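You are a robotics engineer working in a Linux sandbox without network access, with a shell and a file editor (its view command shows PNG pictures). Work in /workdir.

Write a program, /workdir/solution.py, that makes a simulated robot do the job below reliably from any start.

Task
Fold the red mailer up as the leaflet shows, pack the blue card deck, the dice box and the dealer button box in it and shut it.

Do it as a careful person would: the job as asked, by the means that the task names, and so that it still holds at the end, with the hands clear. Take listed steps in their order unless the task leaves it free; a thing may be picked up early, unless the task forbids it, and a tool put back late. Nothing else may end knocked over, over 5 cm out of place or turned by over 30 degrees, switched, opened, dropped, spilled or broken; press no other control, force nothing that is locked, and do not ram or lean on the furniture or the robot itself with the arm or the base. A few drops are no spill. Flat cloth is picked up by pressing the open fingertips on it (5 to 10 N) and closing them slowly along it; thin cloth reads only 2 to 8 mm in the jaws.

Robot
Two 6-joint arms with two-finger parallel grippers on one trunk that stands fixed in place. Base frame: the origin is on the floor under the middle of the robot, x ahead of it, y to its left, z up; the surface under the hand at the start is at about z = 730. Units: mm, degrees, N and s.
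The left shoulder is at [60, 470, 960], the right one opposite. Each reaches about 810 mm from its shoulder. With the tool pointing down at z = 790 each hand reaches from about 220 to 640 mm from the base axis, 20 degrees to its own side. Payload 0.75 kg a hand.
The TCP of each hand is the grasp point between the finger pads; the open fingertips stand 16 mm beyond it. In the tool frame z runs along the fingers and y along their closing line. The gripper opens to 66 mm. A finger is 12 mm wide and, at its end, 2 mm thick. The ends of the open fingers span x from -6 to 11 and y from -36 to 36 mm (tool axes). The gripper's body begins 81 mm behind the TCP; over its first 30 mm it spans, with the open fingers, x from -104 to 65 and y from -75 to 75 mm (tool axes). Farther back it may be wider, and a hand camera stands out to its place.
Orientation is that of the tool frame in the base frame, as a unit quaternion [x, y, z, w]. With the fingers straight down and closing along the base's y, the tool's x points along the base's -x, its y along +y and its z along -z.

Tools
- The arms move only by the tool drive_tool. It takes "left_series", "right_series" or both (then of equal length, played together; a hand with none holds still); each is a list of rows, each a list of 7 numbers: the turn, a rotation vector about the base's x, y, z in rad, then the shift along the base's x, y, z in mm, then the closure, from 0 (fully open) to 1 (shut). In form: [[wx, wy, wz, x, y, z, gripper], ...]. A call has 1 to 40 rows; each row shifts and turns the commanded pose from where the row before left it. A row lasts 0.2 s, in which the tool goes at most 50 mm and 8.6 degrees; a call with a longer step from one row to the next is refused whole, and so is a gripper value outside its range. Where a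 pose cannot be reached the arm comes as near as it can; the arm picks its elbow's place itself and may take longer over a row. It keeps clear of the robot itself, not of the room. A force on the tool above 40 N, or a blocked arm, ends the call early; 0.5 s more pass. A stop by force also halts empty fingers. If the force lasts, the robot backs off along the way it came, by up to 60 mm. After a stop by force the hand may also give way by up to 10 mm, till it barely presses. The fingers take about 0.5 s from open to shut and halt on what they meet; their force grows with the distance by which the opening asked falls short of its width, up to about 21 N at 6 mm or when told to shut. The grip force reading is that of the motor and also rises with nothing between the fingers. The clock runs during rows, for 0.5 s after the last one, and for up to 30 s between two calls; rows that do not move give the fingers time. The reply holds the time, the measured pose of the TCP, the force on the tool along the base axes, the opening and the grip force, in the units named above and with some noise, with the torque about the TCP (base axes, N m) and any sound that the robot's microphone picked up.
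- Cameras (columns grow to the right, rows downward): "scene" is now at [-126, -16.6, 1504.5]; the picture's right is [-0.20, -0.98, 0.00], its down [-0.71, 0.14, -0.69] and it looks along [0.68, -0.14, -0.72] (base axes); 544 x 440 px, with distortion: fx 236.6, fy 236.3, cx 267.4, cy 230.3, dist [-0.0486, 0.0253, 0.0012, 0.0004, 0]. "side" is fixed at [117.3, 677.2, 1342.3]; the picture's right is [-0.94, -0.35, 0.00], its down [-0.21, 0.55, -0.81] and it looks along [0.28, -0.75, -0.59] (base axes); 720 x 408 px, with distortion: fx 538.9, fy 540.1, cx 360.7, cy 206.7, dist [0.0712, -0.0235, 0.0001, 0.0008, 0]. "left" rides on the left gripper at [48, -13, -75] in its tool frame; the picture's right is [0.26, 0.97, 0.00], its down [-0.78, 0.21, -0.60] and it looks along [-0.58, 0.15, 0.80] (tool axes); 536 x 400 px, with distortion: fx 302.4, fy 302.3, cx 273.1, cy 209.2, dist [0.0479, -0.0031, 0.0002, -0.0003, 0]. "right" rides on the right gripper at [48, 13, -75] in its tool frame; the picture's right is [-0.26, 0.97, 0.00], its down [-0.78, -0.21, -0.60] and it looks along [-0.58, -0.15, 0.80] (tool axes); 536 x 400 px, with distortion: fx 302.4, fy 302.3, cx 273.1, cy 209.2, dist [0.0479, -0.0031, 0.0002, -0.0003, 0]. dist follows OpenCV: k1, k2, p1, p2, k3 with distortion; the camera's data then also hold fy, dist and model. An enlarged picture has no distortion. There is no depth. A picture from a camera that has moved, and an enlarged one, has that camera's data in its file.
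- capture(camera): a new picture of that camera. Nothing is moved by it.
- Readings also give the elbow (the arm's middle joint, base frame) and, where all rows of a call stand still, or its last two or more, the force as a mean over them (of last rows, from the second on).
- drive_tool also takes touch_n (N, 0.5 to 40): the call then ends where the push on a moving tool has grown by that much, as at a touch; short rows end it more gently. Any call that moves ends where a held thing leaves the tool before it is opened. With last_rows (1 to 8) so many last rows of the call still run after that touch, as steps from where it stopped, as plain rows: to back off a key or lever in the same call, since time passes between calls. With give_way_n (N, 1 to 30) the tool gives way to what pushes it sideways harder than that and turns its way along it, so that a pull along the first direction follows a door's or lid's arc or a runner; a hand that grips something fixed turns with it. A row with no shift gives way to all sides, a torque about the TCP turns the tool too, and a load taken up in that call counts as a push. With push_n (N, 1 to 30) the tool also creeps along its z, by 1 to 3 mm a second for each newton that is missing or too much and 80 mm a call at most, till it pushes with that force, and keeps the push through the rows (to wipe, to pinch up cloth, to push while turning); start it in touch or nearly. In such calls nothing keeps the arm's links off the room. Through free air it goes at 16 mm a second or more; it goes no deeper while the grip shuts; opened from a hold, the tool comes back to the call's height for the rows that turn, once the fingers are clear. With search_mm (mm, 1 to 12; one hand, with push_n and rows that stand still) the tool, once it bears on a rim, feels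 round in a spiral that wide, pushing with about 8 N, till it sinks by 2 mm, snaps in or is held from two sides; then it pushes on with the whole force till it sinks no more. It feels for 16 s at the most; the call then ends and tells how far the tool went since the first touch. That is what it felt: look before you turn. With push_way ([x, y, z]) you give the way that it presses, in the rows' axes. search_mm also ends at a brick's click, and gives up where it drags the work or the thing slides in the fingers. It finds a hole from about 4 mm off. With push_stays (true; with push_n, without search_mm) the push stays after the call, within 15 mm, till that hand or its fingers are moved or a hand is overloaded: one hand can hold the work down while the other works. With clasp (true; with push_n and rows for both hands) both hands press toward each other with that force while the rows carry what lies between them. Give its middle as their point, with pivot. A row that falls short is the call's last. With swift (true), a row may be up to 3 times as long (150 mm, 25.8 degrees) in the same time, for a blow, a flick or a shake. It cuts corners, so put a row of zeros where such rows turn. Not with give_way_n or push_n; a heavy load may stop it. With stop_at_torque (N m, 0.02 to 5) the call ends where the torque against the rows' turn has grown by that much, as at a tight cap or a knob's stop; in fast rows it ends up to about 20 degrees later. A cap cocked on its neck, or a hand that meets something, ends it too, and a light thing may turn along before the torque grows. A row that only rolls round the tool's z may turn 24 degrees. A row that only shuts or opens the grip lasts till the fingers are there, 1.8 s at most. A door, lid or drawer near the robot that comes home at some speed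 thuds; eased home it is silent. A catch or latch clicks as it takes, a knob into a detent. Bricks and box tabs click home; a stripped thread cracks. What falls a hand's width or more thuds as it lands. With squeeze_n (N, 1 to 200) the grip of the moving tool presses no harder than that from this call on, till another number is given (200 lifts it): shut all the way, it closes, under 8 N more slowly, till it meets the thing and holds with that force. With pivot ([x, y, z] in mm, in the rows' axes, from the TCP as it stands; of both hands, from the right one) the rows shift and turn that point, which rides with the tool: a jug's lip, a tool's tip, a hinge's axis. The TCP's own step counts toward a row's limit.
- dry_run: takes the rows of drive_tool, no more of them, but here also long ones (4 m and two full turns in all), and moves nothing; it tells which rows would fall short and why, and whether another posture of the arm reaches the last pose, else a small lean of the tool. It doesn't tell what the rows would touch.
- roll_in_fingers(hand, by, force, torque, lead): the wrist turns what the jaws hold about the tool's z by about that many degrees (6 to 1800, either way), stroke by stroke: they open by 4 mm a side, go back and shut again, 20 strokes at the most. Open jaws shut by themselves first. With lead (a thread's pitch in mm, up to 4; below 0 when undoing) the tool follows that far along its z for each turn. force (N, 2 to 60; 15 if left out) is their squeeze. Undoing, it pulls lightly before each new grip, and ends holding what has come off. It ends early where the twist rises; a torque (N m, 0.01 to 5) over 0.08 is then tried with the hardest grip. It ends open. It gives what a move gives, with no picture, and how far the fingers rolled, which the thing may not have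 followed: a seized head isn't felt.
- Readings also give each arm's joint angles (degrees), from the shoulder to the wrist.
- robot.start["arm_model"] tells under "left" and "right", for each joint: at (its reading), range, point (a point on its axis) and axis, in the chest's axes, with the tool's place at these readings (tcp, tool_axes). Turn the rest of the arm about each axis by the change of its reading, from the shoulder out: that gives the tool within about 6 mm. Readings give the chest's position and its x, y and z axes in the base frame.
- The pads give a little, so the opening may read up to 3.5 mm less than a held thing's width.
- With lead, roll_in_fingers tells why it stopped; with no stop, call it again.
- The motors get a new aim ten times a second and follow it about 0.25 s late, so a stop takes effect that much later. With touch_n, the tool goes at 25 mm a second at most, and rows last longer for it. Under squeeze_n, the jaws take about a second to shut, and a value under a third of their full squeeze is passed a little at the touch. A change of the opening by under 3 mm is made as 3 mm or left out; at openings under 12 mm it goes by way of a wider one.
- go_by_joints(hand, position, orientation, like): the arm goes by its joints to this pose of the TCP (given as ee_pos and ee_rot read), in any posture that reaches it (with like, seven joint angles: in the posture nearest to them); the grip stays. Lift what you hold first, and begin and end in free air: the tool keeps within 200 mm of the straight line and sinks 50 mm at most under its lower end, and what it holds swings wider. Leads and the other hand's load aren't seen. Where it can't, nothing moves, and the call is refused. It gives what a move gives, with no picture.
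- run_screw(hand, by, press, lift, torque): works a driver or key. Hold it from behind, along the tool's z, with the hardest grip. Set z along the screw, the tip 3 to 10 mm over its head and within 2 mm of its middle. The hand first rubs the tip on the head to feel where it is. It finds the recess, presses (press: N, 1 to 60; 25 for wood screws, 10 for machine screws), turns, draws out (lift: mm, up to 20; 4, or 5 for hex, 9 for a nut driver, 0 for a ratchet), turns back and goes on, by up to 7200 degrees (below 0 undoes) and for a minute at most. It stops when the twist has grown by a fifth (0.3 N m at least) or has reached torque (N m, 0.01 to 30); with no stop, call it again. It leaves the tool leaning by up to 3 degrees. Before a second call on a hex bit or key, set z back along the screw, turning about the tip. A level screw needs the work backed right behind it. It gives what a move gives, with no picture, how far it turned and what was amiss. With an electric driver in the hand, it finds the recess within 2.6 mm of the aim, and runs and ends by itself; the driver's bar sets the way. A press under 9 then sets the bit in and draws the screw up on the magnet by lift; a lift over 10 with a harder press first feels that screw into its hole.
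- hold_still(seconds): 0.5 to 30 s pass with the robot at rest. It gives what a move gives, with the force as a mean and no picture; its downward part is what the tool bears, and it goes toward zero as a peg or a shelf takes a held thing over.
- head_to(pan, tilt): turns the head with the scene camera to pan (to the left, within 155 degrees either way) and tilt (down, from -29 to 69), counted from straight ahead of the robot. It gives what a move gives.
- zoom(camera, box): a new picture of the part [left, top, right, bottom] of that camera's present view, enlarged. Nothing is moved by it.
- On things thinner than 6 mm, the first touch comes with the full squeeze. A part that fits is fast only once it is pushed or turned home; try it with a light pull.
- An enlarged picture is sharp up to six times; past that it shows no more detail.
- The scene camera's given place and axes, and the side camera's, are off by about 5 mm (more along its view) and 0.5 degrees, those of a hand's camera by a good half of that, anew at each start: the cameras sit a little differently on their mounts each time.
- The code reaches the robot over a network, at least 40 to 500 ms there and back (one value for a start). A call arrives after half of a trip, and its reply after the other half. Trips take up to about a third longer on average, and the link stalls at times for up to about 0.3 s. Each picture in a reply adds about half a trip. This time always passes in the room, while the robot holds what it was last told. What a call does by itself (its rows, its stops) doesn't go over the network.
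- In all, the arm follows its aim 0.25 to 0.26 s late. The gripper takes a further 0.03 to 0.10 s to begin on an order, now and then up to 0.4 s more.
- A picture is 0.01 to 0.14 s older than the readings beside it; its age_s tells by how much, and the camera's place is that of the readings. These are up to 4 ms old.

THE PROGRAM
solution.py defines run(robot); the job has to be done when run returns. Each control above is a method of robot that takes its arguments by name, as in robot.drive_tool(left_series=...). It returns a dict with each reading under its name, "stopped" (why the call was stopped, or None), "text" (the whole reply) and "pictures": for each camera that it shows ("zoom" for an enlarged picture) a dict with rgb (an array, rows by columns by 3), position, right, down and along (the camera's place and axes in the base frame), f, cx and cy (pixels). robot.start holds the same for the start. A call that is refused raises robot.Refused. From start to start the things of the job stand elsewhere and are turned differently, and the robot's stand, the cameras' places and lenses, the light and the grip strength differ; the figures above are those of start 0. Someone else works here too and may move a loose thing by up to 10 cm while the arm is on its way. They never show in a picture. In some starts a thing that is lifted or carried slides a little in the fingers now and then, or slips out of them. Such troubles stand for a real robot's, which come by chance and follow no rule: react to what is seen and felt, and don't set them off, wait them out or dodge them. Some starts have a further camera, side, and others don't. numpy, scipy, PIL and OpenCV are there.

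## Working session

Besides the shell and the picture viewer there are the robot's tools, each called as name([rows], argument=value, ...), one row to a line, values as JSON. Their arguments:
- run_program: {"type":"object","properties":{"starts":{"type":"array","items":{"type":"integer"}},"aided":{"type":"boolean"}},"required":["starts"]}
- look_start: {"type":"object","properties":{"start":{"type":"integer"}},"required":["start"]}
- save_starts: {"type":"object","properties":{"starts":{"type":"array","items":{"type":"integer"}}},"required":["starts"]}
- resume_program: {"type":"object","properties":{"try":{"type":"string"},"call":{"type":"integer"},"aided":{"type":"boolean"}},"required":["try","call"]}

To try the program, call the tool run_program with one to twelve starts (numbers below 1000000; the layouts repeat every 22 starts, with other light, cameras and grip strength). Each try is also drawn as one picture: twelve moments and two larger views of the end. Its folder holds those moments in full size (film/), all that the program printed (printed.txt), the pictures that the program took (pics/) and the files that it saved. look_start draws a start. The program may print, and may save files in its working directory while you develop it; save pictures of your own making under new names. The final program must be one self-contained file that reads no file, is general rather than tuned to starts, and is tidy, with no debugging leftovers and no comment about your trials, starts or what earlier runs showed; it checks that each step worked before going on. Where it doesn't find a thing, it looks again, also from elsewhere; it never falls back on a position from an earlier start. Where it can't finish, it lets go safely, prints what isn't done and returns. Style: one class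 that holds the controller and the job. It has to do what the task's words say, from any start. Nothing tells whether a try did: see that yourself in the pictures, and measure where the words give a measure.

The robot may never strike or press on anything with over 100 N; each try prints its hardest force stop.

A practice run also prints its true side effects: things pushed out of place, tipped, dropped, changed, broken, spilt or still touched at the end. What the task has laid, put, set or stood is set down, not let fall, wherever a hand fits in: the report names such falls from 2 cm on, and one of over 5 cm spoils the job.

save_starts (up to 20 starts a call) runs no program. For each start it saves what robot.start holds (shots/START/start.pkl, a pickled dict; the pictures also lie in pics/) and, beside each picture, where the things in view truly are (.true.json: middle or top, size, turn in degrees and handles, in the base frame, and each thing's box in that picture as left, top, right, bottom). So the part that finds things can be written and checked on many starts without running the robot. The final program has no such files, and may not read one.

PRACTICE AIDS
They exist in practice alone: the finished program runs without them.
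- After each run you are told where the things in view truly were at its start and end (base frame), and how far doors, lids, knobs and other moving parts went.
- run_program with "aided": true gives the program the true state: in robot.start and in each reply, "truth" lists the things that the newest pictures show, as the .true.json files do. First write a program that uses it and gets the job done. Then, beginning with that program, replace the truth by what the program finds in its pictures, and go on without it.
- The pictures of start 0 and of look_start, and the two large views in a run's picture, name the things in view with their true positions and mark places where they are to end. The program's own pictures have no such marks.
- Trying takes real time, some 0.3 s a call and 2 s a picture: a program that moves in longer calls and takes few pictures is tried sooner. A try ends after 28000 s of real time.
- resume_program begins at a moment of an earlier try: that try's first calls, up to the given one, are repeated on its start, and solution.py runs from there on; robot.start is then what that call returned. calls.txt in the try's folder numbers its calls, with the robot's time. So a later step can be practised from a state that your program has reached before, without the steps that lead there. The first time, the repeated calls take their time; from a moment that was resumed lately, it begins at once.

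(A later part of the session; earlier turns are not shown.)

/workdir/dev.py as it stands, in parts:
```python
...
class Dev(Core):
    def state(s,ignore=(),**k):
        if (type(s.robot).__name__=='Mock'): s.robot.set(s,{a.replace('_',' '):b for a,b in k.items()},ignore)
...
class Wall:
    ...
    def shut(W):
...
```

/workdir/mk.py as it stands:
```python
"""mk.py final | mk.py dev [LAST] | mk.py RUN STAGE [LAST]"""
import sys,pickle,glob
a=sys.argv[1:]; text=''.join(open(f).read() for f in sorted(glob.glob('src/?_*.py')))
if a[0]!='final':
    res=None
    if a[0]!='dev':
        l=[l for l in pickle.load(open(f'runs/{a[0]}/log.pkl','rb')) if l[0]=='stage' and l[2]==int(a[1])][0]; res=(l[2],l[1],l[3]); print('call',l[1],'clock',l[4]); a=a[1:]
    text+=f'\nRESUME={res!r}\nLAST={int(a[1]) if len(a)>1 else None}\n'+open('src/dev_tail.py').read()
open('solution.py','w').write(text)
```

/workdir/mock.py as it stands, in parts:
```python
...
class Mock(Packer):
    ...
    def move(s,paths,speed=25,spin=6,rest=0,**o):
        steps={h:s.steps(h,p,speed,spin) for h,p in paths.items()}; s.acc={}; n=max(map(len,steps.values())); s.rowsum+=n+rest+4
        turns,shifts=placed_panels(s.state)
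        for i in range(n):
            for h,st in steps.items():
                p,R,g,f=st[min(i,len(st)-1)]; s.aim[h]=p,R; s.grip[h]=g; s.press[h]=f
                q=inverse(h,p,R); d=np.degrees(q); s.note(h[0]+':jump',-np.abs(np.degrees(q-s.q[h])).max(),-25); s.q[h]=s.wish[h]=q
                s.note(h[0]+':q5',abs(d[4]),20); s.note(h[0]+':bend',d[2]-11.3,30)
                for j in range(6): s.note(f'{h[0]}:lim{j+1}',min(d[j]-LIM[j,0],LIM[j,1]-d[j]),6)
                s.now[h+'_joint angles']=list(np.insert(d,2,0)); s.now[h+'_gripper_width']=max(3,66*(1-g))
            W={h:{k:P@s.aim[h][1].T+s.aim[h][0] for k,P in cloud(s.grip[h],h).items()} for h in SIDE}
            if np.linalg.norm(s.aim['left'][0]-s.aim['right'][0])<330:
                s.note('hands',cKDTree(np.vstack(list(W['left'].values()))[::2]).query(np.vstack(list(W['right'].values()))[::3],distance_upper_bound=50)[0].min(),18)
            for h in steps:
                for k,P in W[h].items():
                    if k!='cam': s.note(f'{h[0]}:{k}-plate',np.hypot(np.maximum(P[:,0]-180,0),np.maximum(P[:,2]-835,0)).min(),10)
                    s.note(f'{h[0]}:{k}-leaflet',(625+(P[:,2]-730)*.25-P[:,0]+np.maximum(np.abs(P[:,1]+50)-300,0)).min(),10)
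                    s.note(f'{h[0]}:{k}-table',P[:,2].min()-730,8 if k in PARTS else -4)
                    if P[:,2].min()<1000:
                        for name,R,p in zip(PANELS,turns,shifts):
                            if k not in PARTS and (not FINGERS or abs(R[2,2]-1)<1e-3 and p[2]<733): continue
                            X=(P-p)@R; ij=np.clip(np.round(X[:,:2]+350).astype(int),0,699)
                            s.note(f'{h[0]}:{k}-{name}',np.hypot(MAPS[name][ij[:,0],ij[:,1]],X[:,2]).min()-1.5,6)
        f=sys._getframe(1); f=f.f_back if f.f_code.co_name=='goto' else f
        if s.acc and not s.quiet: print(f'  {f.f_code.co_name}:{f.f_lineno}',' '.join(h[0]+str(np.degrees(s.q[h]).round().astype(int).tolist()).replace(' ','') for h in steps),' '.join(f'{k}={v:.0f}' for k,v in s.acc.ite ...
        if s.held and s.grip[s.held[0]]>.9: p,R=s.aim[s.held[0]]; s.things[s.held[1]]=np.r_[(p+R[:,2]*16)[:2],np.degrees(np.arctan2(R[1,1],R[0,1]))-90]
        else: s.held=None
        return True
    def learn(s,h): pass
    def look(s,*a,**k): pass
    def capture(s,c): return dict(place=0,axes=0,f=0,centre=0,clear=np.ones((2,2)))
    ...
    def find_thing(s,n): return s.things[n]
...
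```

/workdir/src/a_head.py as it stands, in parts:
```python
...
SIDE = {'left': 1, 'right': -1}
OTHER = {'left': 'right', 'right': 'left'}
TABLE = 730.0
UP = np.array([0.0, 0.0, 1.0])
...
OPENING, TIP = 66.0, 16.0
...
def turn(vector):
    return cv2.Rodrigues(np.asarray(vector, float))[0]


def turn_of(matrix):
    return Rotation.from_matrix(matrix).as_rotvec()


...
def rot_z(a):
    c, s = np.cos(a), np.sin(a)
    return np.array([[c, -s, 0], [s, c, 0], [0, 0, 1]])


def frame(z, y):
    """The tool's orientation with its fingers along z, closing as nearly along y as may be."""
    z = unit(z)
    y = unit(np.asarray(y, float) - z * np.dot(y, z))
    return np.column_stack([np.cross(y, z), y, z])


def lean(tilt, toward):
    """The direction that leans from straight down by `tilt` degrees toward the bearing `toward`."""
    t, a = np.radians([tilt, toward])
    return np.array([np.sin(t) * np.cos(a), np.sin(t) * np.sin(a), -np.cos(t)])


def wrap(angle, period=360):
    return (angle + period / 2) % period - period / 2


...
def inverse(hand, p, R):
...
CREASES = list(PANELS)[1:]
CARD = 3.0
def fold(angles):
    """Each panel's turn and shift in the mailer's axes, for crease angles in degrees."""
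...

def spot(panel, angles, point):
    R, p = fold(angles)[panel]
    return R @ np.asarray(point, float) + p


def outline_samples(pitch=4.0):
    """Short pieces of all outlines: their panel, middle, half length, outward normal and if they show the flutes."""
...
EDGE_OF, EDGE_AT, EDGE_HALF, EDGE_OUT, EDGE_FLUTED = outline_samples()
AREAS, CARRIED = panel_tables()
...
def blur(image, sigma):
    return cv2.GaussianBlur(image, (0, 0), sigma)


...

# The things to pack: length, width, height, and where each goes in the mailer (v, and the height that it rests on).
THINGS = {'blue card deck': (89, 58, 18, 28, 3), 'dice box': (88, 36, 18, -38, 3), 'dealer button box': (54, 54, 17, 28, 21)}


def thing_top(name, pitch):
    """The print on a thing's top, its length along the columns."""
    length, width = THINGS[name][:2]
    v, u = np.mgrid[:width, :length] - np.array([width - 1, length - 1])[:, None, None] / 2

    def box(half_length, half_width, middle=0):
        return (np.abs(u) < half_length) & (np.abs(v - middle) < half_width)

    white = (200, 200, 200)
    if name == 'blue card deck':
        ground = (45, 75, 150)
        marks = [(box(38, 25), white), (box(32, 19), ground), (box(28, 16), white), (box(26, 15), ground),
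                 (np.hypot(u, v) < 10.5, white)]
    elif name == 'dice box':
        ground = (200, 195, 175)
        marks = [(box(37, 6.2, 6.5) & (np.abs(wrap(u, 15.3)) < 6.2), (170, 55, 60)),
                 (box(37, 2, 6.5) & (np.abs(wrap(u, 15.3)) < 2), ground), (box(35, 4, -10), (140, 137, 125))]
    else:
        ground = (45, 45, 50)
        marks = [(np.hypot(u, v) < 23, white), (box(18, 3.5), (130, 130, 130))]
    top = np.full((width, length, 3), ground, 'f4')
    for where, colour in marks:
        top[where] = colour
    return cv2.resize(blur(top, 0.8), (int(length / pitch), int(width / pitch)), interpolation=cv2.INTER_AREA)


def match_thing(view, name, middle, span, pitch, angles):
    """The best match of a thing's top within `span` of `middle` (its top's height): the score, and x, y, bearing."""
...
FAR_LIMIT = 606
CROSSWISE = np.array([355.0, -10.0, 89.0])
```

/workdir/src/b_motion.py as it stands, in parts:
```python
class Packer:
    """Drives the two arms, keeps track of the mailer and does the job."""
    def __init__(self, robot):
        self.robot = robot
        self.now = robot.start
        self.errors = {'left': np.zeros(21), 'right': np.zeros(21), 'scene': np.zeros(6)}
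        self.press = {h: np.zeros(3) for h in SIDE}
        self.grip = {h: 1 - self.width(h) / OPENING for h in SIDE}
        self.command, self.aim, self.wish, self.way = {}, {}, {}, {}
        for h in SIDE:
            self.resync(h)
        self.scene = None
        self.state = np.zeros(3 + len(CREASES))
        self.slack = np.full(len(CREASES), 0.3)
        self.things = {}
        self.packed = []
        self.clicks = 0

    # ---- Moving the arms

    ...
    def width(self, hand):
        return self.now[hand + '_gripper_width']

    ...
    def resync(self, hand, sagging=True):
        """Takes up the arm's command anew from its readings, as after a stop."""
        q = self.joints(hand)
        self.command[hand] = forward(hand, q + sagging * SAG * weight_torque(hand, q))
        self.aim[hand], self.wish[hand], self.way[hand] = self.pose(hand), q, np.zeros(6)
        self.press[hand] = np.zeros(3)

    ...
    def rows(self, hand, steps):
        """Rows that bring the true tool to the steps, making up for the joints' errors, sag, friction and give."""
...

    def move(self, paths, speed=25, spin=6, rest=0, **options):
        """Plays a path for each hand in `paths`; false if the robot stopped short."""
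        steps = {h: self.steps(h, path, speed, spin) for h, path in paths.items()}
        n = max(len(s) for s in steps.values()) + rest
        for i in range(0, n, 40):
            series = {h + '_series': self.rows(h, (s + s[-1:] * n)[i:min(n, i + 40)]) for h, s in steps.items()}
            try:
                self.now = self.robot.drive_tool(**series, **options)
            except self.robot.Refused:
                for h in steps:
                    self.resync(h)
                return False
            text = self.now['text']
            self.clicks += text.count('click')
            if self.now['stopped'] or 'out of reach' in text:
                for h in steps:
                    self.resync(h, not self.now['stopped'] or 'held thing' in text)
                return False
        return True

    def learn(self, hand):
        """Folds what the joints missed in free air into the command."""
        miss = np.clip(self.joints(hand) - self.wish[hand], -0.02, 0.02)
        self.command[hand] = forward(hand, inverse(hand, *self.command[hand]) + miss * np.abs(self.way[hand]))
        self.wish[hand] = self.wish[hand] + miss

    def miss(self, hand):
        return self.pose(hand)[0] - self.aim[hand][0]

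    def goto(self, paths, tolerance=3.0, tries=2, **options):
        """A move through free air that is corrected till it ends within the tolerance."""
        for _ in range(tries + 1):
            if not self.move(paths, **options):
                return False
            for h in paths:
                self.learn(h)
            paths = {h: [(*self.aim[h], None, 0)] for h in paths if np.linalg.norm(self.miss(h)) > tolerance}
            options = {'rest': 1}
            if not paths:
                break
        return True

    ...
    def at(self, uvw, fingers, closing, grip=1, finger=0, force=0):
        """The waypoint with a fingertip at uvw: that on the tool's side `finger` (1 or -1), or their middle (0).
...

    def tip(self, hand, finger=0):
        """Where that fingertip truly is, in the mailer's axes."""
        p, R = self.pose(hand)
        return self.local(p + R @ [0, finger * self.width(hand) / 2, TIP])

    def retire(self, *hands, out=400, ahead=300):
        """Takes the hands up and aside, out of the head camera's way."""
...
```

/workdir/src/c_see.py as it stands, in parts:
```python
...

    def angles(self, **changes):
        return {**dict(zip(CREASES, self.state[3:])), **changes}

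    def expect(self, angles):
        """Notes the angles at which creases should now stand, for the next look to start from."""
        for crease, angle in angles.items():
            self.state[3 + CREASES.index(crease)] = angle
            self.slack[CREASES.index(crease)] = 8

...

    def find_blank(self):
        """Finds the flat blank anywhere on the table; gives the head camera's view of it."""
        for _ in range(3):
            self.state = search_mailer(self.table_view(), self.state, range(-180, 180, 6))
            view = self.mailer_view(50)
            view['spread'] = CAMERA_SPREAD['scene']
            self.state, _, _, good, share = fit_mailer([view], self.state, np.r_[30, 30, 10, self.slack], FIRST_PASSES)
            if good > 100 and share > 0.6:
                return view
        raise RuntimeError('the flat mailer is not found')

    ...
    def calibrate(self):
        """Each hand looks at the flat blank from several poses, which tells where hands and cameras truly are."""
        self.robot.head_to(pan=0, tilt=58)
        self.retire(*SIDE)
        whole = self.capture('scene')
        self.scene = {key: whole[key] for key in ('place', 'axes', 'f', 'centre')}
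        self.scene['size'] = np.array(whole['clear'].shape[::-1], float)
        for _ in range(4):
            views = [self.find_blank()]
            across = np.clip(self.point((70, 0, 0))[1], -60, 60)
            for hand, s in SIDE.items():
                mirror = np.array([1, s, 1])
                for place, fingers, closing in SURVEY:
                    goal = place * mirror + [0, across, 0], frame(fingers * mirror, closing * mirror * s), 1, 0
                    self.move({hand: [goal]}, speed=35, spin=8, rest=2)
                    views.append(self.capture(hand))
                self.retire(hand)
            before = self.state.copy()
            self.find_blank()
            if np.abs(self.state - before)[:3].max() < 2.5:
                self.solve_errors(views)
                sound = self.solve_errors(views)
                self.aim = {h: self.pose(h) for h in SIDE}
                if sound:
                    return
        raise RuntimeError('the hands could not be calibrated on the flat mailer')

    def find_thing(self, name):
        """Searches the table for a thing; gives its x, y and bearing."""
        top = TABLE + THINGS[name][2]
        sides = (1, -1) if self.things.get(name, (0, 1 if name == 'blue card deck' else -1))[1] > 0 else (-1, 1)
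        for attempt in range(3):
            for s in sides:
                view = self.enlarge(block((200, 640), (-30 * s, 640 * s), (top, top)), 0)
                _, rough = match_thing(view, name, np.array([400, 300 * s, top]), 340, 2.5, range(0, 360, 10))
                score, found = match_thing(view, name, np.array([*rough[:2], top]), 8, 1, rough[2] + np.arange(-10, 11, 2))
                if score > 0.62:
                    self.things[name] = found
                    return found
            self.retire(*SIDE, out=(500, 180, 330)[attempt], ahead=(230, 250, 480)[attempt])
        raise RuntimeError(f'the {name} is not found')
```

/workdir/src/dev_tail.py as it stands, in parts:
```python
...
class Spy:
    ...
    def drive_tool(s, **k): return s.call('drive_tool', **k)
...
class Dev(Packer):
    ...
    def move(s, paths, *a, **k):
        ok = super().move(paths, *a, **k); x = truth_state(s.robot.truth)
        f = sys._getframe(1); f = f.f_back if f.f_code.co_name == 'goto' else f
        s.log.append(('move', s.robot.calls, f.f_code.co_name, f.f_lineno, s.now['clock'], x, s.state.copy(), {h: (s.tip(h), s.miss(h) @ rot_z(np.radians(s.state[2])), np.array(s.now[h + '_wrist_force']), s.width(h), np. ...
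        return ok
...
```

View /tmp/a.png

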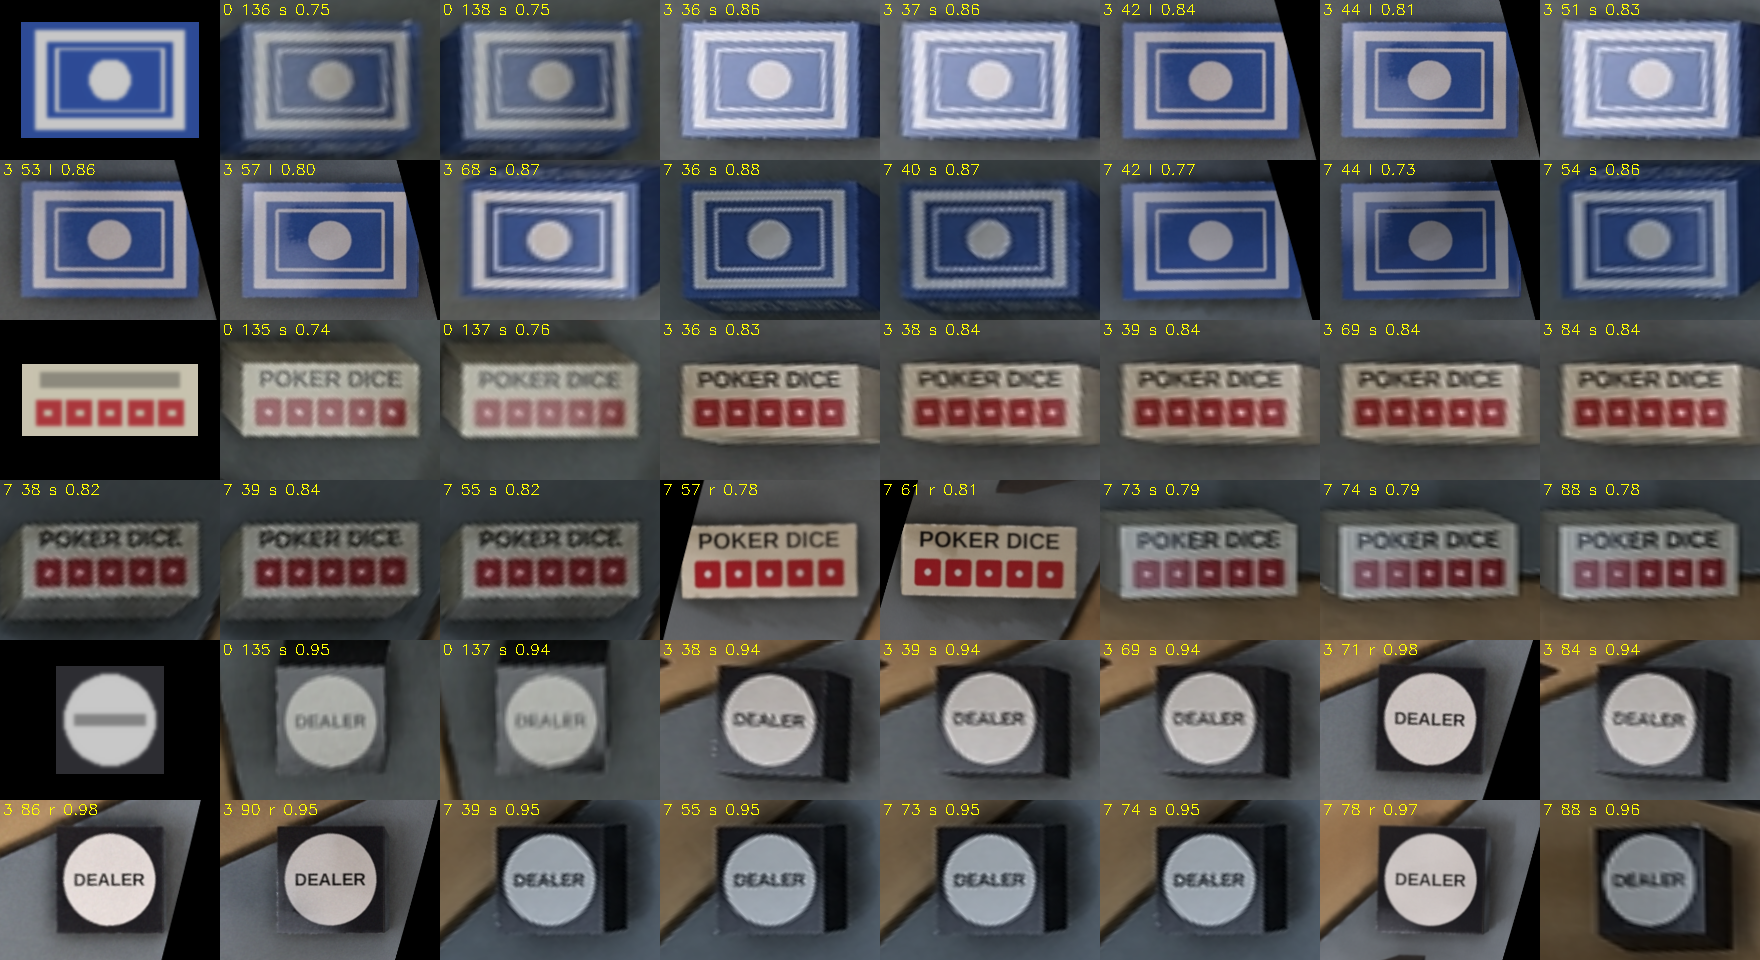

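```bash
cd /workdir; python - <<'E'
def sub(p,a,b,n=1):
    t=open(p).read(); assert t.count(a)>=1,(p,a); open(p,'w').write(t.replace(a,b) if n==0 else t.replace(a,b,n))
A,B,C,D='src/a_head.py','src/b_motion.py','src/c_see.py','src/d_job.py'
sub(A,'''# The things to pack: length, width, height, and where each goes in the mailer (v, and the height that it rests on).
THINGS = {'blue card deck': (89, 58, 18, 28, 3), 'dice box': (88, 36, 18, -38, 3), 'dealer button box': (54, 54, 17, 28, 21)}
''','''# The things to pack: their size, where each goes in the mailer, and how well a picture must match its top.
THINGS = {'blue card deck': (89, 58, 18), 'dice box': (88, 36, 18), 'dealer button box': (54, 54, 17)}
BERTHS = {'blue card deck': (0, 28, 3), 'dice box': (0, -38, 3), 'dealer button box': (0, 28, 21)}
LIKENESS = {'blue card deck': 0.62, 'dice box': 0.64, 'dealer button box': 0.82}
''')
sub(A,"v, u = np.mgrid[:width, :length] - np.array([width - 1, length - 1])[:, None, None] / 2","v, u = np.mgrid[0.25 - width / 2:width / 2:0.5, 0.25 - length / 2:length / 2:0.5]")
sub(A,"top = np.full((width, length, 3), ground, 'f4')","top = np.full((*u.shape, 3), ground, 'f4')")
sub(A,"cv2.resize(blur(top, 0.8), (int(length","cv2.resize(blur(top, 1.6), (int(length")
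sub(A,"(box(28, 16), white), (box(26, 15), ground)","(box(28, 16), white), (box(26.5, 14.5), ground)")
sub(A,"CROSSWISE = np.array([355.0, -10.0, 89.0])","CROSSWISE, SQUARE = np.array([355.0, -10.0, 89.0]), np.array([358.0, 0.0, 0.0])")
t=open(B).read()
a=t.index("    def move(self"); b=t.index("    def learn(")
t=t[:a]+'''    def move(self, paths, speed=25, spin=6, rest=0, **options):
        """Plays a path for each hand in `paths`. A stop by force raises InterruptedError."""
        steps = {h: self.steps(h, path, speed, spin) for h, path in paths.items()}
        n = max(len(s) for s in steps.values()) + rest
        for i in range(0, n, 40):
            series = {h + '_series': self.rows(h, (s + s[-1:] * n)[i:min(n, i + 40)]) for h, s in steps.items()}
            try:
                self.now = self.robot.drive_tool(**series, **options)
            except self.robot.Refused as reason:
                for h in steps:
                    self.resync(h)
                raise InterruptedError from reason
            text, stopped = self.now['text'], self.now['stopped']
            self.clicks += text.count('click')
            blocked = bool(stopped) and 'held thing' not in text
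            if stopped or 'out of reach' in text:
                for h in steps:
                    self.resync(h, not blocked)
                if blocked:
                    raise InterruptedError
                if stopped:
                    return self.move({h: self.remaining(h, s[i:]) for h, s in steps.items()}, speed, spin, rest, **options)

    def remaining(self, hand, steps):
        """The steps from the one nearest to the tool on."""
        away = [np.linalg.norm(step[0] - self.aim[hand][0]) for step in steps]
        return steps[np.argmin(away):] if steps else [(*self.aim[hand], None, 0)]

'''+t[b:]
t=t.replace('''            if not self.move(paths, **options):
                return False
            for h in paths:''','''            self.move(paths, **options)
            for h in paths:''').replace('''                break
        return True
''','''                break
''')
t=t.replace("        self.clicks = 0\n","        self.clicks = 0\n        self.exits = {}\n")
a=t.index("    def tip(self")
t=t[:a]+'''    def on(self, panel, angles, point, fingers, closing, grip=1, finger=0, force=0):
        """Like `at`, but with place and directions in the axes of a panel, folded with these angles."""
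        R, p = fold(self.angles(angles))[panel]
        return self.at(R @ point + p, R @ fingers, R @ closing, grip, finger, force)

'''+t[a:]
t+='''
    def release(self, *hands):
        """Takes the hands off the work, by the way out noted for them or else backward, and retires them."""
        for h in hands:
            p, R = self.aim[h]
            self.move({h: self.exits.pop(h, None) or [(p - 50 * R[:, 2], R, None, 0)]}, speed=14)
        self.retire(*hands)
'''
open(B,'w').write(t)
sub(C,'''    def angles(self, **changes):
        return {**dict(zip(CREASES, self.state[3:])), **changes}
''','''    def angles(self, changes=()):
        return {**dict(zip(CREASES, self.state[3:])), **dict(changes)}

    def spot(self, panel, point, changes=()):
        R, p = fold(self.angles(changes))[panel]
        return R @ point + p
''')
sub(A,'''def spot(panel, angles, point):
    R, p = fold(angles)[panel]
    return R @ np.asarray(point, float) + p


''','')
sub(C,'''                _, rough = match_thing(view, name, np.array([400, 300 * s, top]), 340, 2.5, range(0, 360, 10))''','''                _, rough = match_thing(view, name, np.array([400, 300 * s, top]), 340, 2.5, range(0, 360, 10))''')
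sub(C,"if score > 0.62:","if score > LIKENESS[name]:")
sub(C,'''    def find_blank(self):''','''    def hover(self, paths_of, tolerance=6):
        """Brings hands over the mailer and looks again; tells if it still lies where it did."""
        before = self.state[:3].copy()
        self.goto(paths_of, tolerance, speed=30, spin=8)
        self.look()
        return np.abs(self.state[:3] - before).max() < 8

    def find_blank(self):''')
sub(C,'''                if sound:
                    return
''','''                if sound:
                    return True
''')
E
cat > src/d_job.py <<'E'

    # ---- Handling the things

    def grasp_pose(self, name, place, height, grip):
        """The waypoint with the fingertips round a thing at `place` (x, y, bearing), `height` over the table.

        The fingers lean away from the robot where its reach or the leaflet call for that."""
        bearing = wrap(place[2], 90 if THINGS[name][0] == THINGS[name][1] else 180)
        R = rot_z(np.radians(bearing)) @ frame(lean(self.slant, 0), (0, 1, 0))
        return np.array([*place[:2], TABLE + height]) - R[:, 2] * TIP, R, grip, 0

    def holds(self, hand, name):
        return abs(self.width(hand) - THINGS[name][1] + 1.5) < 5

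    def pick(self, name, hand):
        """Takes a thing from the table across its width, looking at it on the way down; tells if it is held."""
        wide = max(0, 1 - (THINGS[name][1] + 22) / OPENING)

        def over(height, grip=wide):
            return self.grasp_pose(name, self.things[name], height, grip)

        for height, span, tolerance in ((115, 30, 5), (42, 14, 2)):
            self.goto({hand: [over(height)]}, tolerance)
            x, y, bearing = self.things[name]
            score, place = match_thing(self.capture(hand), name, np.array([x, y, TABLE + THINGS[name][2]]),
                                       span, 1, bearing + np.arange(-9, 10, 1.5))
            if score < LIKENESS[name]:
                return False
            self.things[name] = place
        self.goto({hand: [over(27)]}, 1.5, speed=8)
        self.exits[hand] = [over(4, 0), over(4, 0), over(45, 0)]
        self.move({hand: [over(4)]}, speed=6)
        if self.miss(hand)[2] > 6:
            return False
        self.move({hand: [over(4, 1)]}, rest=3)
        self.move({hand: [over(20, 1)]}, speed=8)
        return self.holds(hand, name)

    def in_the_way(self, name):
        x, y = self.things[name][:2]
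        return not (x > 505 and (y > 360 or y < -310))

    def clear_table(self):
        """Sets the things down out of the way of the folding."""
        for name in THINGS:
            self.find_thing(name)
        for name in filter(self.in_the_way, THINGS):
            x, y, _ = self.things[name]
            hand = 'left' if y > 0 else 'right'
            self.slant = np.interp(np.hypot(x - 60, abs(y) - 470), [430, 520], [0, 16])
            if self.pick(name, hand):
                others = [place[:2] for other, place in self.things.items() if other != name]
                slots = [np.array([540, SIDE[hand] * y, 0]) for y in range(400 if hand == 'left' else 345, 580, 20)]
                slot = max(slots, key=lambda slot: min(100, *(np.linalg.norm(slot[:2] - other) for other in others)))
                self.goto({hand: [self.grasp_pose(name, place, 36, 1) for place in (self.things[name], slot)]}, 6, speed=20)
                self.exits[hand] = [self.grasp_pose(name, slot, height, 0) for height in (4, 4, 4, 45)]
                self.move({hand: [self.grasp_pose(name, slot, 4, 1)]}, speed=6, rest=1)
            self.release(hand)
            return False
        return True

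    # ---- Moving the mailer

    def slide_track(self, goal, count):
        """Poses that lead the blank to the goal and keep its far edge off the leaflet."""
        def extent(heading):
            return (EDGE_AT @ rot_z(np.radians(heading))[0]).max()
        track = np.linspace(self.state[:3], goal, count)
        limit = np.maximum(FAR_LIMIT, self.state[0] + extent(self.state[2]) - 3 * np.arange(count))
        track[:, 0] = np.minimum(track[:, 0], limit - [extent(heading) for heading in track[:, 2]])
        return track

    def slide(self, track):
        """Both hands press on the flat blank with their shut fingertips and lead it along the track."""
        inland = cv2.erode(AREAS.max(0), np.ones((41, 41), 'u1'))
        spots = np.array([(u, v, 0) for u in range(-100, 300, 20) for v in range(-210, 211, 20)
                          if inland[v + 320, u + 320] and not (abs(u) < 70 and 75 < abs(v) < 108)])
        ways = np.array([spots @ rot_z(np.radians(a)).T + [x, y, TABLE] for x, y, a in track])
        fits = [(ways[..., 0] > 243).all(0) & (np.linalg.norm(ways[..., :2] - [60, 470 * s], axis=2) < 560).all(0)
                for s in SIDE.values()]
        apart = (ways[:, :, None, 1] - ways[:, None, :, 1]).min(0)
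        cost = (np.linalg.norm((spots[:, None] + spots) / 2 - [60, 0, 0], axis=2) + 2 * np.abs(apart - 200)
                + 1e3 * ~(fits[0][:, None] & fits[1] & (apart > 155)))
        chosen = dict(zip(SIDE, np.unravel_index(cost.argmin(), cost.shape)))

        def press(hand, k, height, force=0, pull=0):
            way = ways[:, chosen[hand]]
            R = frame(lean(10, -90 * SIDE[hand]), (0, 1, 0))
            ahead = way[min(k + 1, len(way) - 1)] - way[max(k - 1, 0)]
            return way[k] + UP * height - R[:, 2] * TIP, R, 1, pull * ahead / (np.linalg.norm(ahead) + 0.5) - force * UP

        if self.hover({h: [press(h, 0, 80), press(h, 0, 15)] for h in SIDE}):
            self.move({h: [press(h, 0, 4), press(h, 0, 3, 15)] for h in SIDE}, speed=5)
            self.move({h: [press(h, k, 3, 15, 5) for k in range(1, len(track))] for h in SIDE}, speed=50, rest=1)
            self.state[:3] += (track[-1] - self.state[:3]) * 0.85
        self.release(*SIDE)

    def is_at(self, goal, within=14, turned=4.5):
        off = np.abs(goal - self.state[:3])
        return off[:2].max() < within and off[2] < turned

    def turn_blank(self):
        """Turns the blank so that its front wall faces the right hand and its lid the left."""
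        self.look()
        if self.is_at(CROSSWISE):
            return True
        off = CROSSWISE - self.state[:3]
        off *= min(1, 50 / (abs(off[2]) + 1e-6))
        off += np.clip(off * 0.6, [-5, -5, -5], [5, 5, 5])
        self.slide(self.slide_track(self.state[:3] + off, int((np.linalg.norm(off[:2]) + 2.5 * abs(off[2])) / 8) + 3))
        return False

    def carry_box(self, goal):
        """Leads the mailer to the goal by its front wall."""
        def wall(angle, height, grip):
            return self.on('front', {'front': angle}, (-59 - height, -25, 0), (1, 0, 0), (0, 0, -1), grip)

        if self.hover({'right': [wall(85, 105, 0.3)]}):
            angle = self.angle('front')
            self.goto({'right': [wall(angle, 85, 0.3)]})
            self.move({'right': [wall(angle, 42, 0.3)]}, speed=12)
            self.move({'right': [wall(angle, 42, 1)]}, rest=3)
            start, path = self.state[:3].copy(), []
            for t in np.linspace(0, 1, 9)[1:]:
                self.state[:3] = start + (goal - start) * t
                path.append(wall(angle + (90 - angle) * t, 42, 1))
            self.exits['right'] = [wall(88, 42, 0.4)] * 3 + [wall(88, 100, 0.4)]
            self.move({'right': path}, speed=10, spin=4, rest=1)
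            self.expect({'front': 86})
        self.release('right')

    def square_up(self):
        """Turns the mailer back so that its front wall faces the robot."""
        self.look()
        if self.is_at(SQUARE, 12, 5):
            return True
        self.carry_box(SQUARE)
        return False
E
cat > src/e_fold.py <<'E'

    # ---- Folding the walls

    def hold_floor(self, hand, u, v, fingers, closing):
        """Pins the floor to the table with the shut fingertips."""
        def over(height, force=0):
            return self.at((u, v, height), fingers, closing, force=force)

        if not self.hover({hand: [over(115)]}):
            raise InterruptedError
        self.goto({hand: [over(15)]})
        self.exits[hand] = [over(4), over(115)]
        self.move({hand: [over(4), over(3, 24)]}, speed=5)

    def gap(self, panel, edge):
        """The room between the table and a panel's edge."""
        return self.spot(panel, (*edge, -CARD / 2))[2]

    def lift_edge(self, hand, panel, edge, bends, push):
        """Raises a flat flap by friction, with the pad of the outer finger pressed on its cut edge, till it is creased."""
        edge = np.array([*edge, 0.0])
        out = np.sign(edge) * (np.abs(edge) == np.abs(edge).max())
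        fingers, closing, finger = -UP - out * np.tan(np.radians(5)), np.abs(out), out.sum()

        def pad(place, force=0, T=np.eye(3)):
            return self.at(place, T @ fingers, T @ closing, 0, finger, force)

        flat = self.spot(panel, edge) * [1, 1, 0] + UP / 2
        self.goto({hand: [pad(flat + 7 * out + 90 * UP), pad(flat + 7 * out + 35 * UP)]}, 5, spin=8)
        self.goto({hand: [pad(flat + 7 * out + 8 * UP)]}, 1.2)
        self.move({hand: [pad(flat + 6 * out), pad(flat + 6 * out, 8), pad(flat, 8), pad(flat - out, -push * out - 8 * UP)]},
                  speed=2.5, rest=1)
        path = []
        for part in np.linspace(0, 1, 9)[1:]:
            R, p = fold(self.angles({crease: angle * part for crease, angle in bends.items()}))[panel]
            T = turn(turn_of(R) * 0.55)
            path.append(pad(R @ (edge - out - UP) + p, -push * R @ out, T))
        self.move({hand: path}, speed=2.5, rest=1)
        loose = R @ (edge + 4 * out) + p
        clear = flat + 9 * out + loose[2] * UP
        self.move({hand: [pad(loose, 0, T), pad(clear, 0, T), pad(clear + 8 * out + 25 * UP)]}, speed=7)
        self.expect({crease: 0.45 * angle - 5 for crease, angle in bends.items()})

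    def crease_flap(self, hand, panel, edge, bends, push):
        """Lifts a flap's edge till a finger fits under it."""
        for attempt in range(4):
            if self.gap(panel, edge) > 7:
                return
            self.lift_edge(hand, panel, edge, bends, push + attempt)
            self.retire(hand)
            self.look({panel: (0, 30)})
        raise InterruptedError

    def end_finger(self, hand, place, tilt, grip=0, force=0):
        """The waypoint for the lower finger at the front wall (the right hand) or at the back wall (the left)."""
        return self.at(place, lean(tilt, 90 + 90 * SIDE[hand]), (1, 0, 0), grip, SIDE[hand], force)

    def sweep(self, hand, strokes, speed):
        """Pushes a panel over, stroke by stroke, making up for what the arm lags, while the other hand braces.

        A stroke lists (panel, angles, point on its underside, tilt, closure, force)."""
        lead, holder = 0.0, OTHER[hand]
        for stroke in strokes:
            path = []
            for panel, angles, point, tilt, grip, force in stroke:
                R, p = fold(self.angles(angles))[panel]
                place, normal = R @ (*point, -CARD / 2) + p, R[:, 2]
                path.append(self.end_finger(hand, place + lead * normal, tilt, grip, force * normal))
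            brace = -0.7 * path[-1][3] * [1, 1, 0] - 24 * UP
            self.move({hand: path, holder: [(*self.aim[holder], None, brace)]}, speed=speed, rest=1)
            lead = np.clip(lead + 0.7 * (place - self.tip(hand, SIDE[hand])) @ normal, -15, 25)

    def fold_front(self):
        """Folds the front wall far over, so that it springs back to upright."""
        self.look({'front': (0, 110), 'left front ear': (-50, 10), 'right front ear': (-50, 10)})
        if self.angle('front') > 75:
            return True
        if self.angle('front') < 4 and not self.is_at(CROSSWISE, 25, 9):
            self.turn_blank()
            return False
        self.hold_floor('left', 4, -28, lean(38, 175), (0, 1, 0))
        self.crease_flap('right', 'front', (-126.4, 30), {'front': 36}, 9)

        def key(angle, force=4.8):
            tilt = np.interp(angle, [35, 55, 95, 150], [52, 50, 40, 28])
            return 'front', {'front': angle}, (-114, 42), tilt, np.interp(angle, [55, 95], [0, 0.5]), force

        def place(angle, out=0, up=0):
            _, angles, point, tilt, grip, _ = key(angle)
            return self.end_finger('right', self.spot('front', (*point, -CARD / 2), angles) + [-out, 0, up], tilt, grip)

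        start = self.angle('front')
        under = max(start / 2, start - 25)
        self.move({'right': [place(under, 35, 70), place(under, 32, 30)]})
        self.goto({'right': [place(under, 27, 1)]}, 2)
        self.move({'right': [place(under)]}, speed=5)
        self.sweep('right', [[key(angle)] for angle in (20, 35, 55, 75, 95, 115, 135, 150) if angle > start], 6)
        self.move({'right': [place(130), place(105), place(70), place(70, 35, 70)],
                   'left': [(*self.aim['left'], None, 24)]}, speed=10)
        self.release(*SIDE)
        self.expect({'front': 84, 'left front ear': -20, 'right front ear': -20})
        return False

    def raise_lid(self):
        """Scoops up the tuck flap and carries lid and back wall up with it."""
        self.crease_flap('left', 'tuck', (303, 0), {'tuck': 50}, 12)
        low = self.gap('tuck', (303, 0)) / 2

        def key(angle):
            return 'tuck', {'back': angle, 'lid': min(angle, 11), 'tuck': 18}, (275, 0), min(60, 54 + angle / 2), 0, 1.3

        start = self.angle('back')
        edge = self.spot('tuck', (303, 0, 0))[0]
        self.move({'left': [self.end_finger('left', (edge + 20, 0, low + up), 50) for up in (80, 30)]})
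        self.goto({'left': [self.end_finger('left', (edge + 14, 0, low + 1), 52)]}, 2)
        self.move({'left': [self.end_finger('left', (edge - 18, 0, low - 1), 52)]}, speed=6)
        self.sweep('left', [[key(angle) for angle in stroke if angle > start - 5]
                            for stroke in ((2, 6, 12, 25), (40, 55, 70, 85))], 15)
        down = [self.spot('tuck', (275, 0, 0), {'back': back, 'lid': lid, 'tuck': 16})
                for back, lid in ((70, 8), (55, 4), (40, 0), (28, 0))]
        self.move({'left': [self.end_finger('left', place, 60) for place in down + [(320, 0, 110)]]}, speed=20)
        self.expect({'back': 40, 'lid': 0, 'tuck': 12})

    def push_back_wall(self):
        """Pushes the raised back wall far over with the shut fingertips."""
        def key(angle):
            out = np.interp(angle, [38, 60, 75, 90, 110], [90, 60, 30, 0, -8])
            tilt = np.interp(angle, [38, 60, 75, 90, 110, 128, 150], [80, 78, 72, 62, 52, 45, 38])
            force = 264 / (68 + out) * (1 + (angle > 130))
            return 'lid' if out > 0 else 'back', {'back': angle, 'lid': 0}, (127 + out, 0), tilt, 1, force

        def place(angle, out=0):
            panel, angles, point, tilt, _, _ = key(angle)
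            return self.end_finger('left', self.spot(panel, (*point, -CARD / 2), angles) + [out, 0, 0], tilt, 1)

        start = self.angle('back')
        self.move({'left': [place(start, 110), place(start, 32)]})
        strokes = [[key(angle) for angle in stroke if angle > start] for stroke in ((38, 60, 75), (90, 110), (128,), (140,), (150,))]
        self.sweep('left', strokes, 8)
        self.move({'left': [place(130), place(105), place(85), place(75, 75), place(70, 150)],
                   'right': [(*self.aim['right'], None, 24)]}, speed=10)
        self.expect({'back': 72, 'lid': -14, 'tuck': 8, 'left back ear': -10, 'right back ear': -10})

    def fold_back(self):
        """Folds the back wall, with the lid on it, far over, so that it springs back to nearly upright."""
        self.look({'back': (0, 100), 'lid': (-30, 20), 'front': (55, 100)})
        if self.angle('back') > 60:
            return True
        if not self.is_at(CROSSWISE, 25, 9):
            self.carry_box(CROSSWISE)
            return False
        self.hold_floor('right', -24, 0, -UP, (0, -1, 0))
        self.exits['right'].insert(0, self.at((-24, 0, 3), lean(8, 0), (0, -1, 0), force=20))
        self.move({'right': [self.at((-24, 0, 3), lean(40, 0), (0, -1, 0), force=24)]}, spin=4)
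        self.expect({'front': 55})
        if self.angle('back') < 25:
            self.raise_lid()
            self.look({'back': (0, 60), 'lid': (-15, 15)})
        if self.angle('back') >= 25:
            self.push_back_wall()
        self.release(*SIDE)
        return False

    def push_ear(self, hand, wall):
        """Sweeps an ear far over into the box with the shut fingertips, low down so that its wall doesn't give."""
        s, end, ear = SIDE[hand], 1 if wall == 'back' else -1, f'{hand} {wall} ear'
        keys = np.transpose([(0, 46, -90, 0), (50, 42, -88, 0), (90, 24, -85, 25), (120, 17, -40, 55), (160, 25, -25, 75)]
                            if wall == 'back' else [(-25, 20, -90, 0), (10, 42, -90, 0), (35, 42, -90, 0),
                                                    (70, 32, -95, 30), (110, 26, -125, 70), (160, 27, -152, 90)])
        start, upright = self.angle(ear), max(self.angle(wall), 78)

        def finger(angle, place=None):
            tilt, toward, roll = (np.interp(angle, keys[0], column) for column in keys[1:])
            slope = np.interp(angle, [min(start, 29), 30, 90, 160], [self.angle(wall), upright, upright, 70])
            if place is None:
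                place = self.spot(ear, (end * 81, s * 138, 0), {wall: slope, ear: angle})
            return self.at(place, lean(tilt, toward * s), rot_z(s * np.radians(roll))[:, 1])

        corner = self.spot(ear, (end * 109, s * 151, 0))
        p, R, _, _ = finger(start - 6, (corner[0] + end * 28, s * 138, 24))
        self.goto({hand: [self.at((-10, s * 190, 110), lean(25, -90 * s), (0, 1, 0)), (p - 60 * R[:, 2], R, 1, 0)]}, 8)
        self.goto({hand: [(p, R, 1, 0)]}, 5)
        self.move({hand: [finger(angle) for angle in np.linspace(start - 6, 162, 10)]}, speed=9, rest=1)
        p, R = self.aim[hand]
        p = p + self.point((-end * 10, 0, 0)) - self.point((0, 0, 0))
        self.move({hand: [(p - 15 * R[:, 2], R, 1, 0), (p + 90 * UP, R, 1, 0)]}, speed=15)
        self.expect({ear: 85})

    def pin_floor(self, hand):
        self.hold_floor(hand, 0, 34 * SIDE[hand], lean(24, -90 * SIDE[hand]), (-SIDE[hand], 0, 0))

    def fold_ears(self):
        self.look({f'{hand} {wall} ear': (-45, 120) for hand in SIDE for wall in ('front', 'back')})
        for hand in SIDE:
            walls = [wall for wall in ('front', 'back') if self.angle(f'{hand} {wall} ear') < 74]
            if walls and not self.is_at(SQUARE, 18, 8):
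                self.carry_box(SQUARE)
            elif walls:
                self.pin_floor(OTHER[hand])
                for wall in walls:
                    self.push_ear(hand, wall)
                self.release(hand, OTHER[hand])
            if walls:
                return False
        return True
E
cat > src/z_end.py <<'E'

    # ---- The job

    def plan(self):
        """The steps. Each looks at how things stand, tells if it is done, and if not, makes one attempt."""
        return [('finding the mailer', self.calibrate),
                ('clearing the table', self.clear_table),
                ('turning the blank', self.turn_blank),
                ('the front wall', self.fold_front),
                ('the back wall', self.fold_back),
                ('turning the mailer back', self.square_up),
                ('the ears', self.fold_ears)]

    def let_go(self):
        for hand in sorted(SIDE, key=lambda hand: hand in self.exits):
            for _ in range(3):
                try:
                    self.release(hand)
                    break
                except InterruptedError:
                    continue

    def persist(self, step):
        for _ in range(10):
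            try:
                if step():
                    return
            except InterruptedError:
                self.let_go()
        raise RuntimeError('no attempt worked')

    def work(self):
        plan = self.plan()
        for k, (_, step) in enumerate(plan):
            try:
                self.persist(step)
            except RuntimeError as trouble:
                self.let_go()
                print(f'Stopped: {trouble}. Not done: ' + ', '.join(name for name, _ in plan[k:]) + '.')
                return
        print('The mailer is folded, packed and shut.')


def run(robot):
    Packer(robot).work()
E
sed -i 's/^        self.exits = {}$/        self.exits = {}\n        self.slant = 0/' src/b_motion.py
sed -i 's/^                step()$/                s.persist(step)/' src/dev_tail.py
sed -i 's/^        step()$/        job.persist(step)/; s/f=f.f_back if f.f_code.co_name==.goto. else f/f=[g for g in (f,f.f_back,f.f_back.f_back) if g.f_code.co_name not in ("goto","hover")][0]/' mock.py
sed -i "s/f = f.f_back if f.f_code.co_name == 'goto' else f/f = [g for g in (f, f.f_back, f.f_back.f_back) if g.f_code.co_name not in ('goto', 'hover')][0]/" src/dev_tail.py
python mock.py 0 1 7
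```

```text
== 1 clearing the table [312. -46.   7.] t 66
== 2 turning the blank [312. -46.   7.] t 126
== 3 the front wall [357.  -8.  88.] t 162
== 4 the back wall [357.  -8.  88.] t 222
  fold_back:1088 r[46,42,103,83,26,63] r:rail-front=-1 r:rail-right front ear=1
  sweep:1004 l[13,16,127,79,60,-48] r[46,42,103,83,26,63] r:rail-front=5
  sweep:1004 l[41,17,103,76,44,-13] r[46,42,103,83,26,63] r:rail-front=5
  sweep:1004 l[31,37,117,109,61,-64] r[46,42,103,83,26,63] r:rail-front=5 l:rail-tuck=-1 l:cam-tuck=-1 l:d405-tuck=-1 l:wrist-tuck=-1 l:rail-lid=-1 l:d405-lid=-1 l:d405-right wing=-0 l:wrist-lid=1
  sweep:1004 l[41,37,107,94,38,-42] r[46,42,103,83,26,63] l:rail-lid=-1 l:d405-lid=-1 l:d405-tuck=-1 l:d405-right wing=-1 l:wrist-lid=-1 l:wrist-tuck=-1 r:rail-front=5
  sweep:1004 l[45,38,101,79,32,-25] r[46,42,103,83,26,63] l:rail-lid=-1 r:rail-front=5
  sweep:1004 l[47,40,98,70,30,-14] r[46,42,103,83,26,63] l:rail-lid=-1 r:rail-front=5
  sweep:1004 l[48,41,94,61,29,-5] r[46,42,103,83,26,63] l:rail-lid=-0 r:rail-front=5
  push_back_wall:1074 l[4,34,127,87,74,-70] r[46,42,103,83,26,63] l:rail-lid=-1 r:rail-front=5 l:wrist-tuck=-1 l:d405-lid=-1 l:d405-tuck=-1 l:d405-right wing=-1 l:wrist-lid=-1 l:rail-tuck=-1 l:cam-tuck=-1 l:cam-lid=4
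== 5 turning the mailer back [357.  -8.  88.] t 306
  carry_box:916 r[36,27,111,58,32,171] r:lim6=4
  carry_box:917 r[39,34,107,63,29,167] r:lim6=5
  carry_box:924 r[62,42,78,0,60,-28] r:q5=16 r:lim6=4
== 6 the ears [358.   0.   0.] t 359
  push_ear:1116 l[54,22,128,40,18,17] l:q5=18
  push_ear:1117 l[48,45,81,30,64,120] l:q5=19
  push_ear:1117 l[54,40,91,-26,29,151] hands=16
  hold_floor:947 l[49,42,93,32,30,114] l:rail-left back ear=5
  push_ear:1116 r[54,22,128,40,18,17] r:q5=18
  push_ear:1117 r[48,45,81,30,64,120] r:q5=19
  push_ear:1117 r[54,40,91,-26,29,151] hands=17
  release:598 l[49,29,91,23,43,125] l:rail-left back ear=5
== end [358.   0.   0.] t 457
```

```bash
cd /workdir; cat > /tmp/t8.py <<'E'
import sys; sys.path.insert(0,'/workdir'); sys.argv=['x']
from mock import *
import mock
job=Mock(0); mock.job=job; job.state[:3]=357,-8,88; job.expect({'front':74})
print([ (j['range']) for j in job.robot.start['arm_model']['right']['joints']] if 'joints' in job.robot.start['arm_model']['right'] else job.robot.start['arm_model']['right'])
for t in np.linspace(0,1,9):
    job.state[2]=88*(1-t)
    for a in (74+16*t,90):
        p,R,_,_=job.on('front',{'front':a},(-101,-25,0),(1,0,0),(0,0,-1)); print(np.degrees(inverse('right',p,R)),end=' ')
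    print()
E
python /tmp/t8.py
```

```text
{'at': [27.14, 12.51, 0.0, 86.35, 0.04, 82.33, 26.9], 'range': [[-175.0, 175.0], [-104.0, 70.0], [0.0, 0.0], [2.0, 178.0], [-175.0, 175.0], [-105.0, 126.0], [-175.0, 175.0]], 'point': [[60.0, -470.0, -48.0], [60.0, -470.0, 0.0], [60.0, -470.0, 0.0], [169.6, -413.8, 280.0], [345.4, -323.7, 249.2], [433.4, -278.6, 233.8], [431.4, -279.6, 129.1]], 'axis': [[0.0, 0.0, 1.0], [-0.4561, 0.8899, 0.0], [0.0, 0.0, 0.0], [-0.4561, 0.8899, 0.0], [0.8793, 0.4507, -0.154], [-0.456, 0.89, 0.0007], [-0.0187, -0.0088, -0.9998]], 'slides': [False, False, False, False, False, False, False], 'tcp': [429.7, -280.4, 34.1], 'tool_axes': [[-0.9998, -0.0031, 0.018], [-0.0033, 1.0, -0.0088], [-0.0179, -0.0088, -0.9998]]}
[  46.   36.   93.   16.   40. -143.] [  51.   44.   75.    0.   61. -127.] 
[  49.   34.   96.   11.   38. -126.] [  52.   42.   78.    0.   59. -115.] 
[  52.   33.   97.    5.   38. -108.] [  53.   41.   81.    0.   58. -103.] 
[ 55.  33.  97.   0.  40. -91.] [ 55.  40.  83.   0.  57. -90.] 
[ 57.  34.  95.  -3.  43. -75.] [ 56.  39.  84.  -0.  57. -78.] 
[ 59.  35.  92.  -4.  47. -62.] [ 57.  39.  85.  -0.  56. -66.] 
[ 60.  37.  89.  -3.  51. -50.] [ 59.  39.  84.  -0.  57. -53.] 
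[ 61.  39.  85.  -2.  55. -39.] [ 60.  40.  83.  -0.  57. -41.] 
[ 61.  41.  81.  -0.  58. -29.] [ 61.  41.  81.  -0.  58. -29.] 
```

```bash
cd /workdir; python - <<'E'
def sub(p,a,b):
    t=open(p).read(); assert t.count(a)==1,(p,a); open(p,'w').write(t.replace(a,b))
sub('src/e_fold.py',"""        self.release(*SIDE)
        return False

    def push_ear""","""        self.release(*SIDE)
        self.expect({'front': 74})
        return False

    def push_ear""")
sub('src/d_job.py',"angle = self.angle('front')\n","angle = max(self.angle('front'), 68)\n")
E
python mk.py dev
```

```text
(no output)
```

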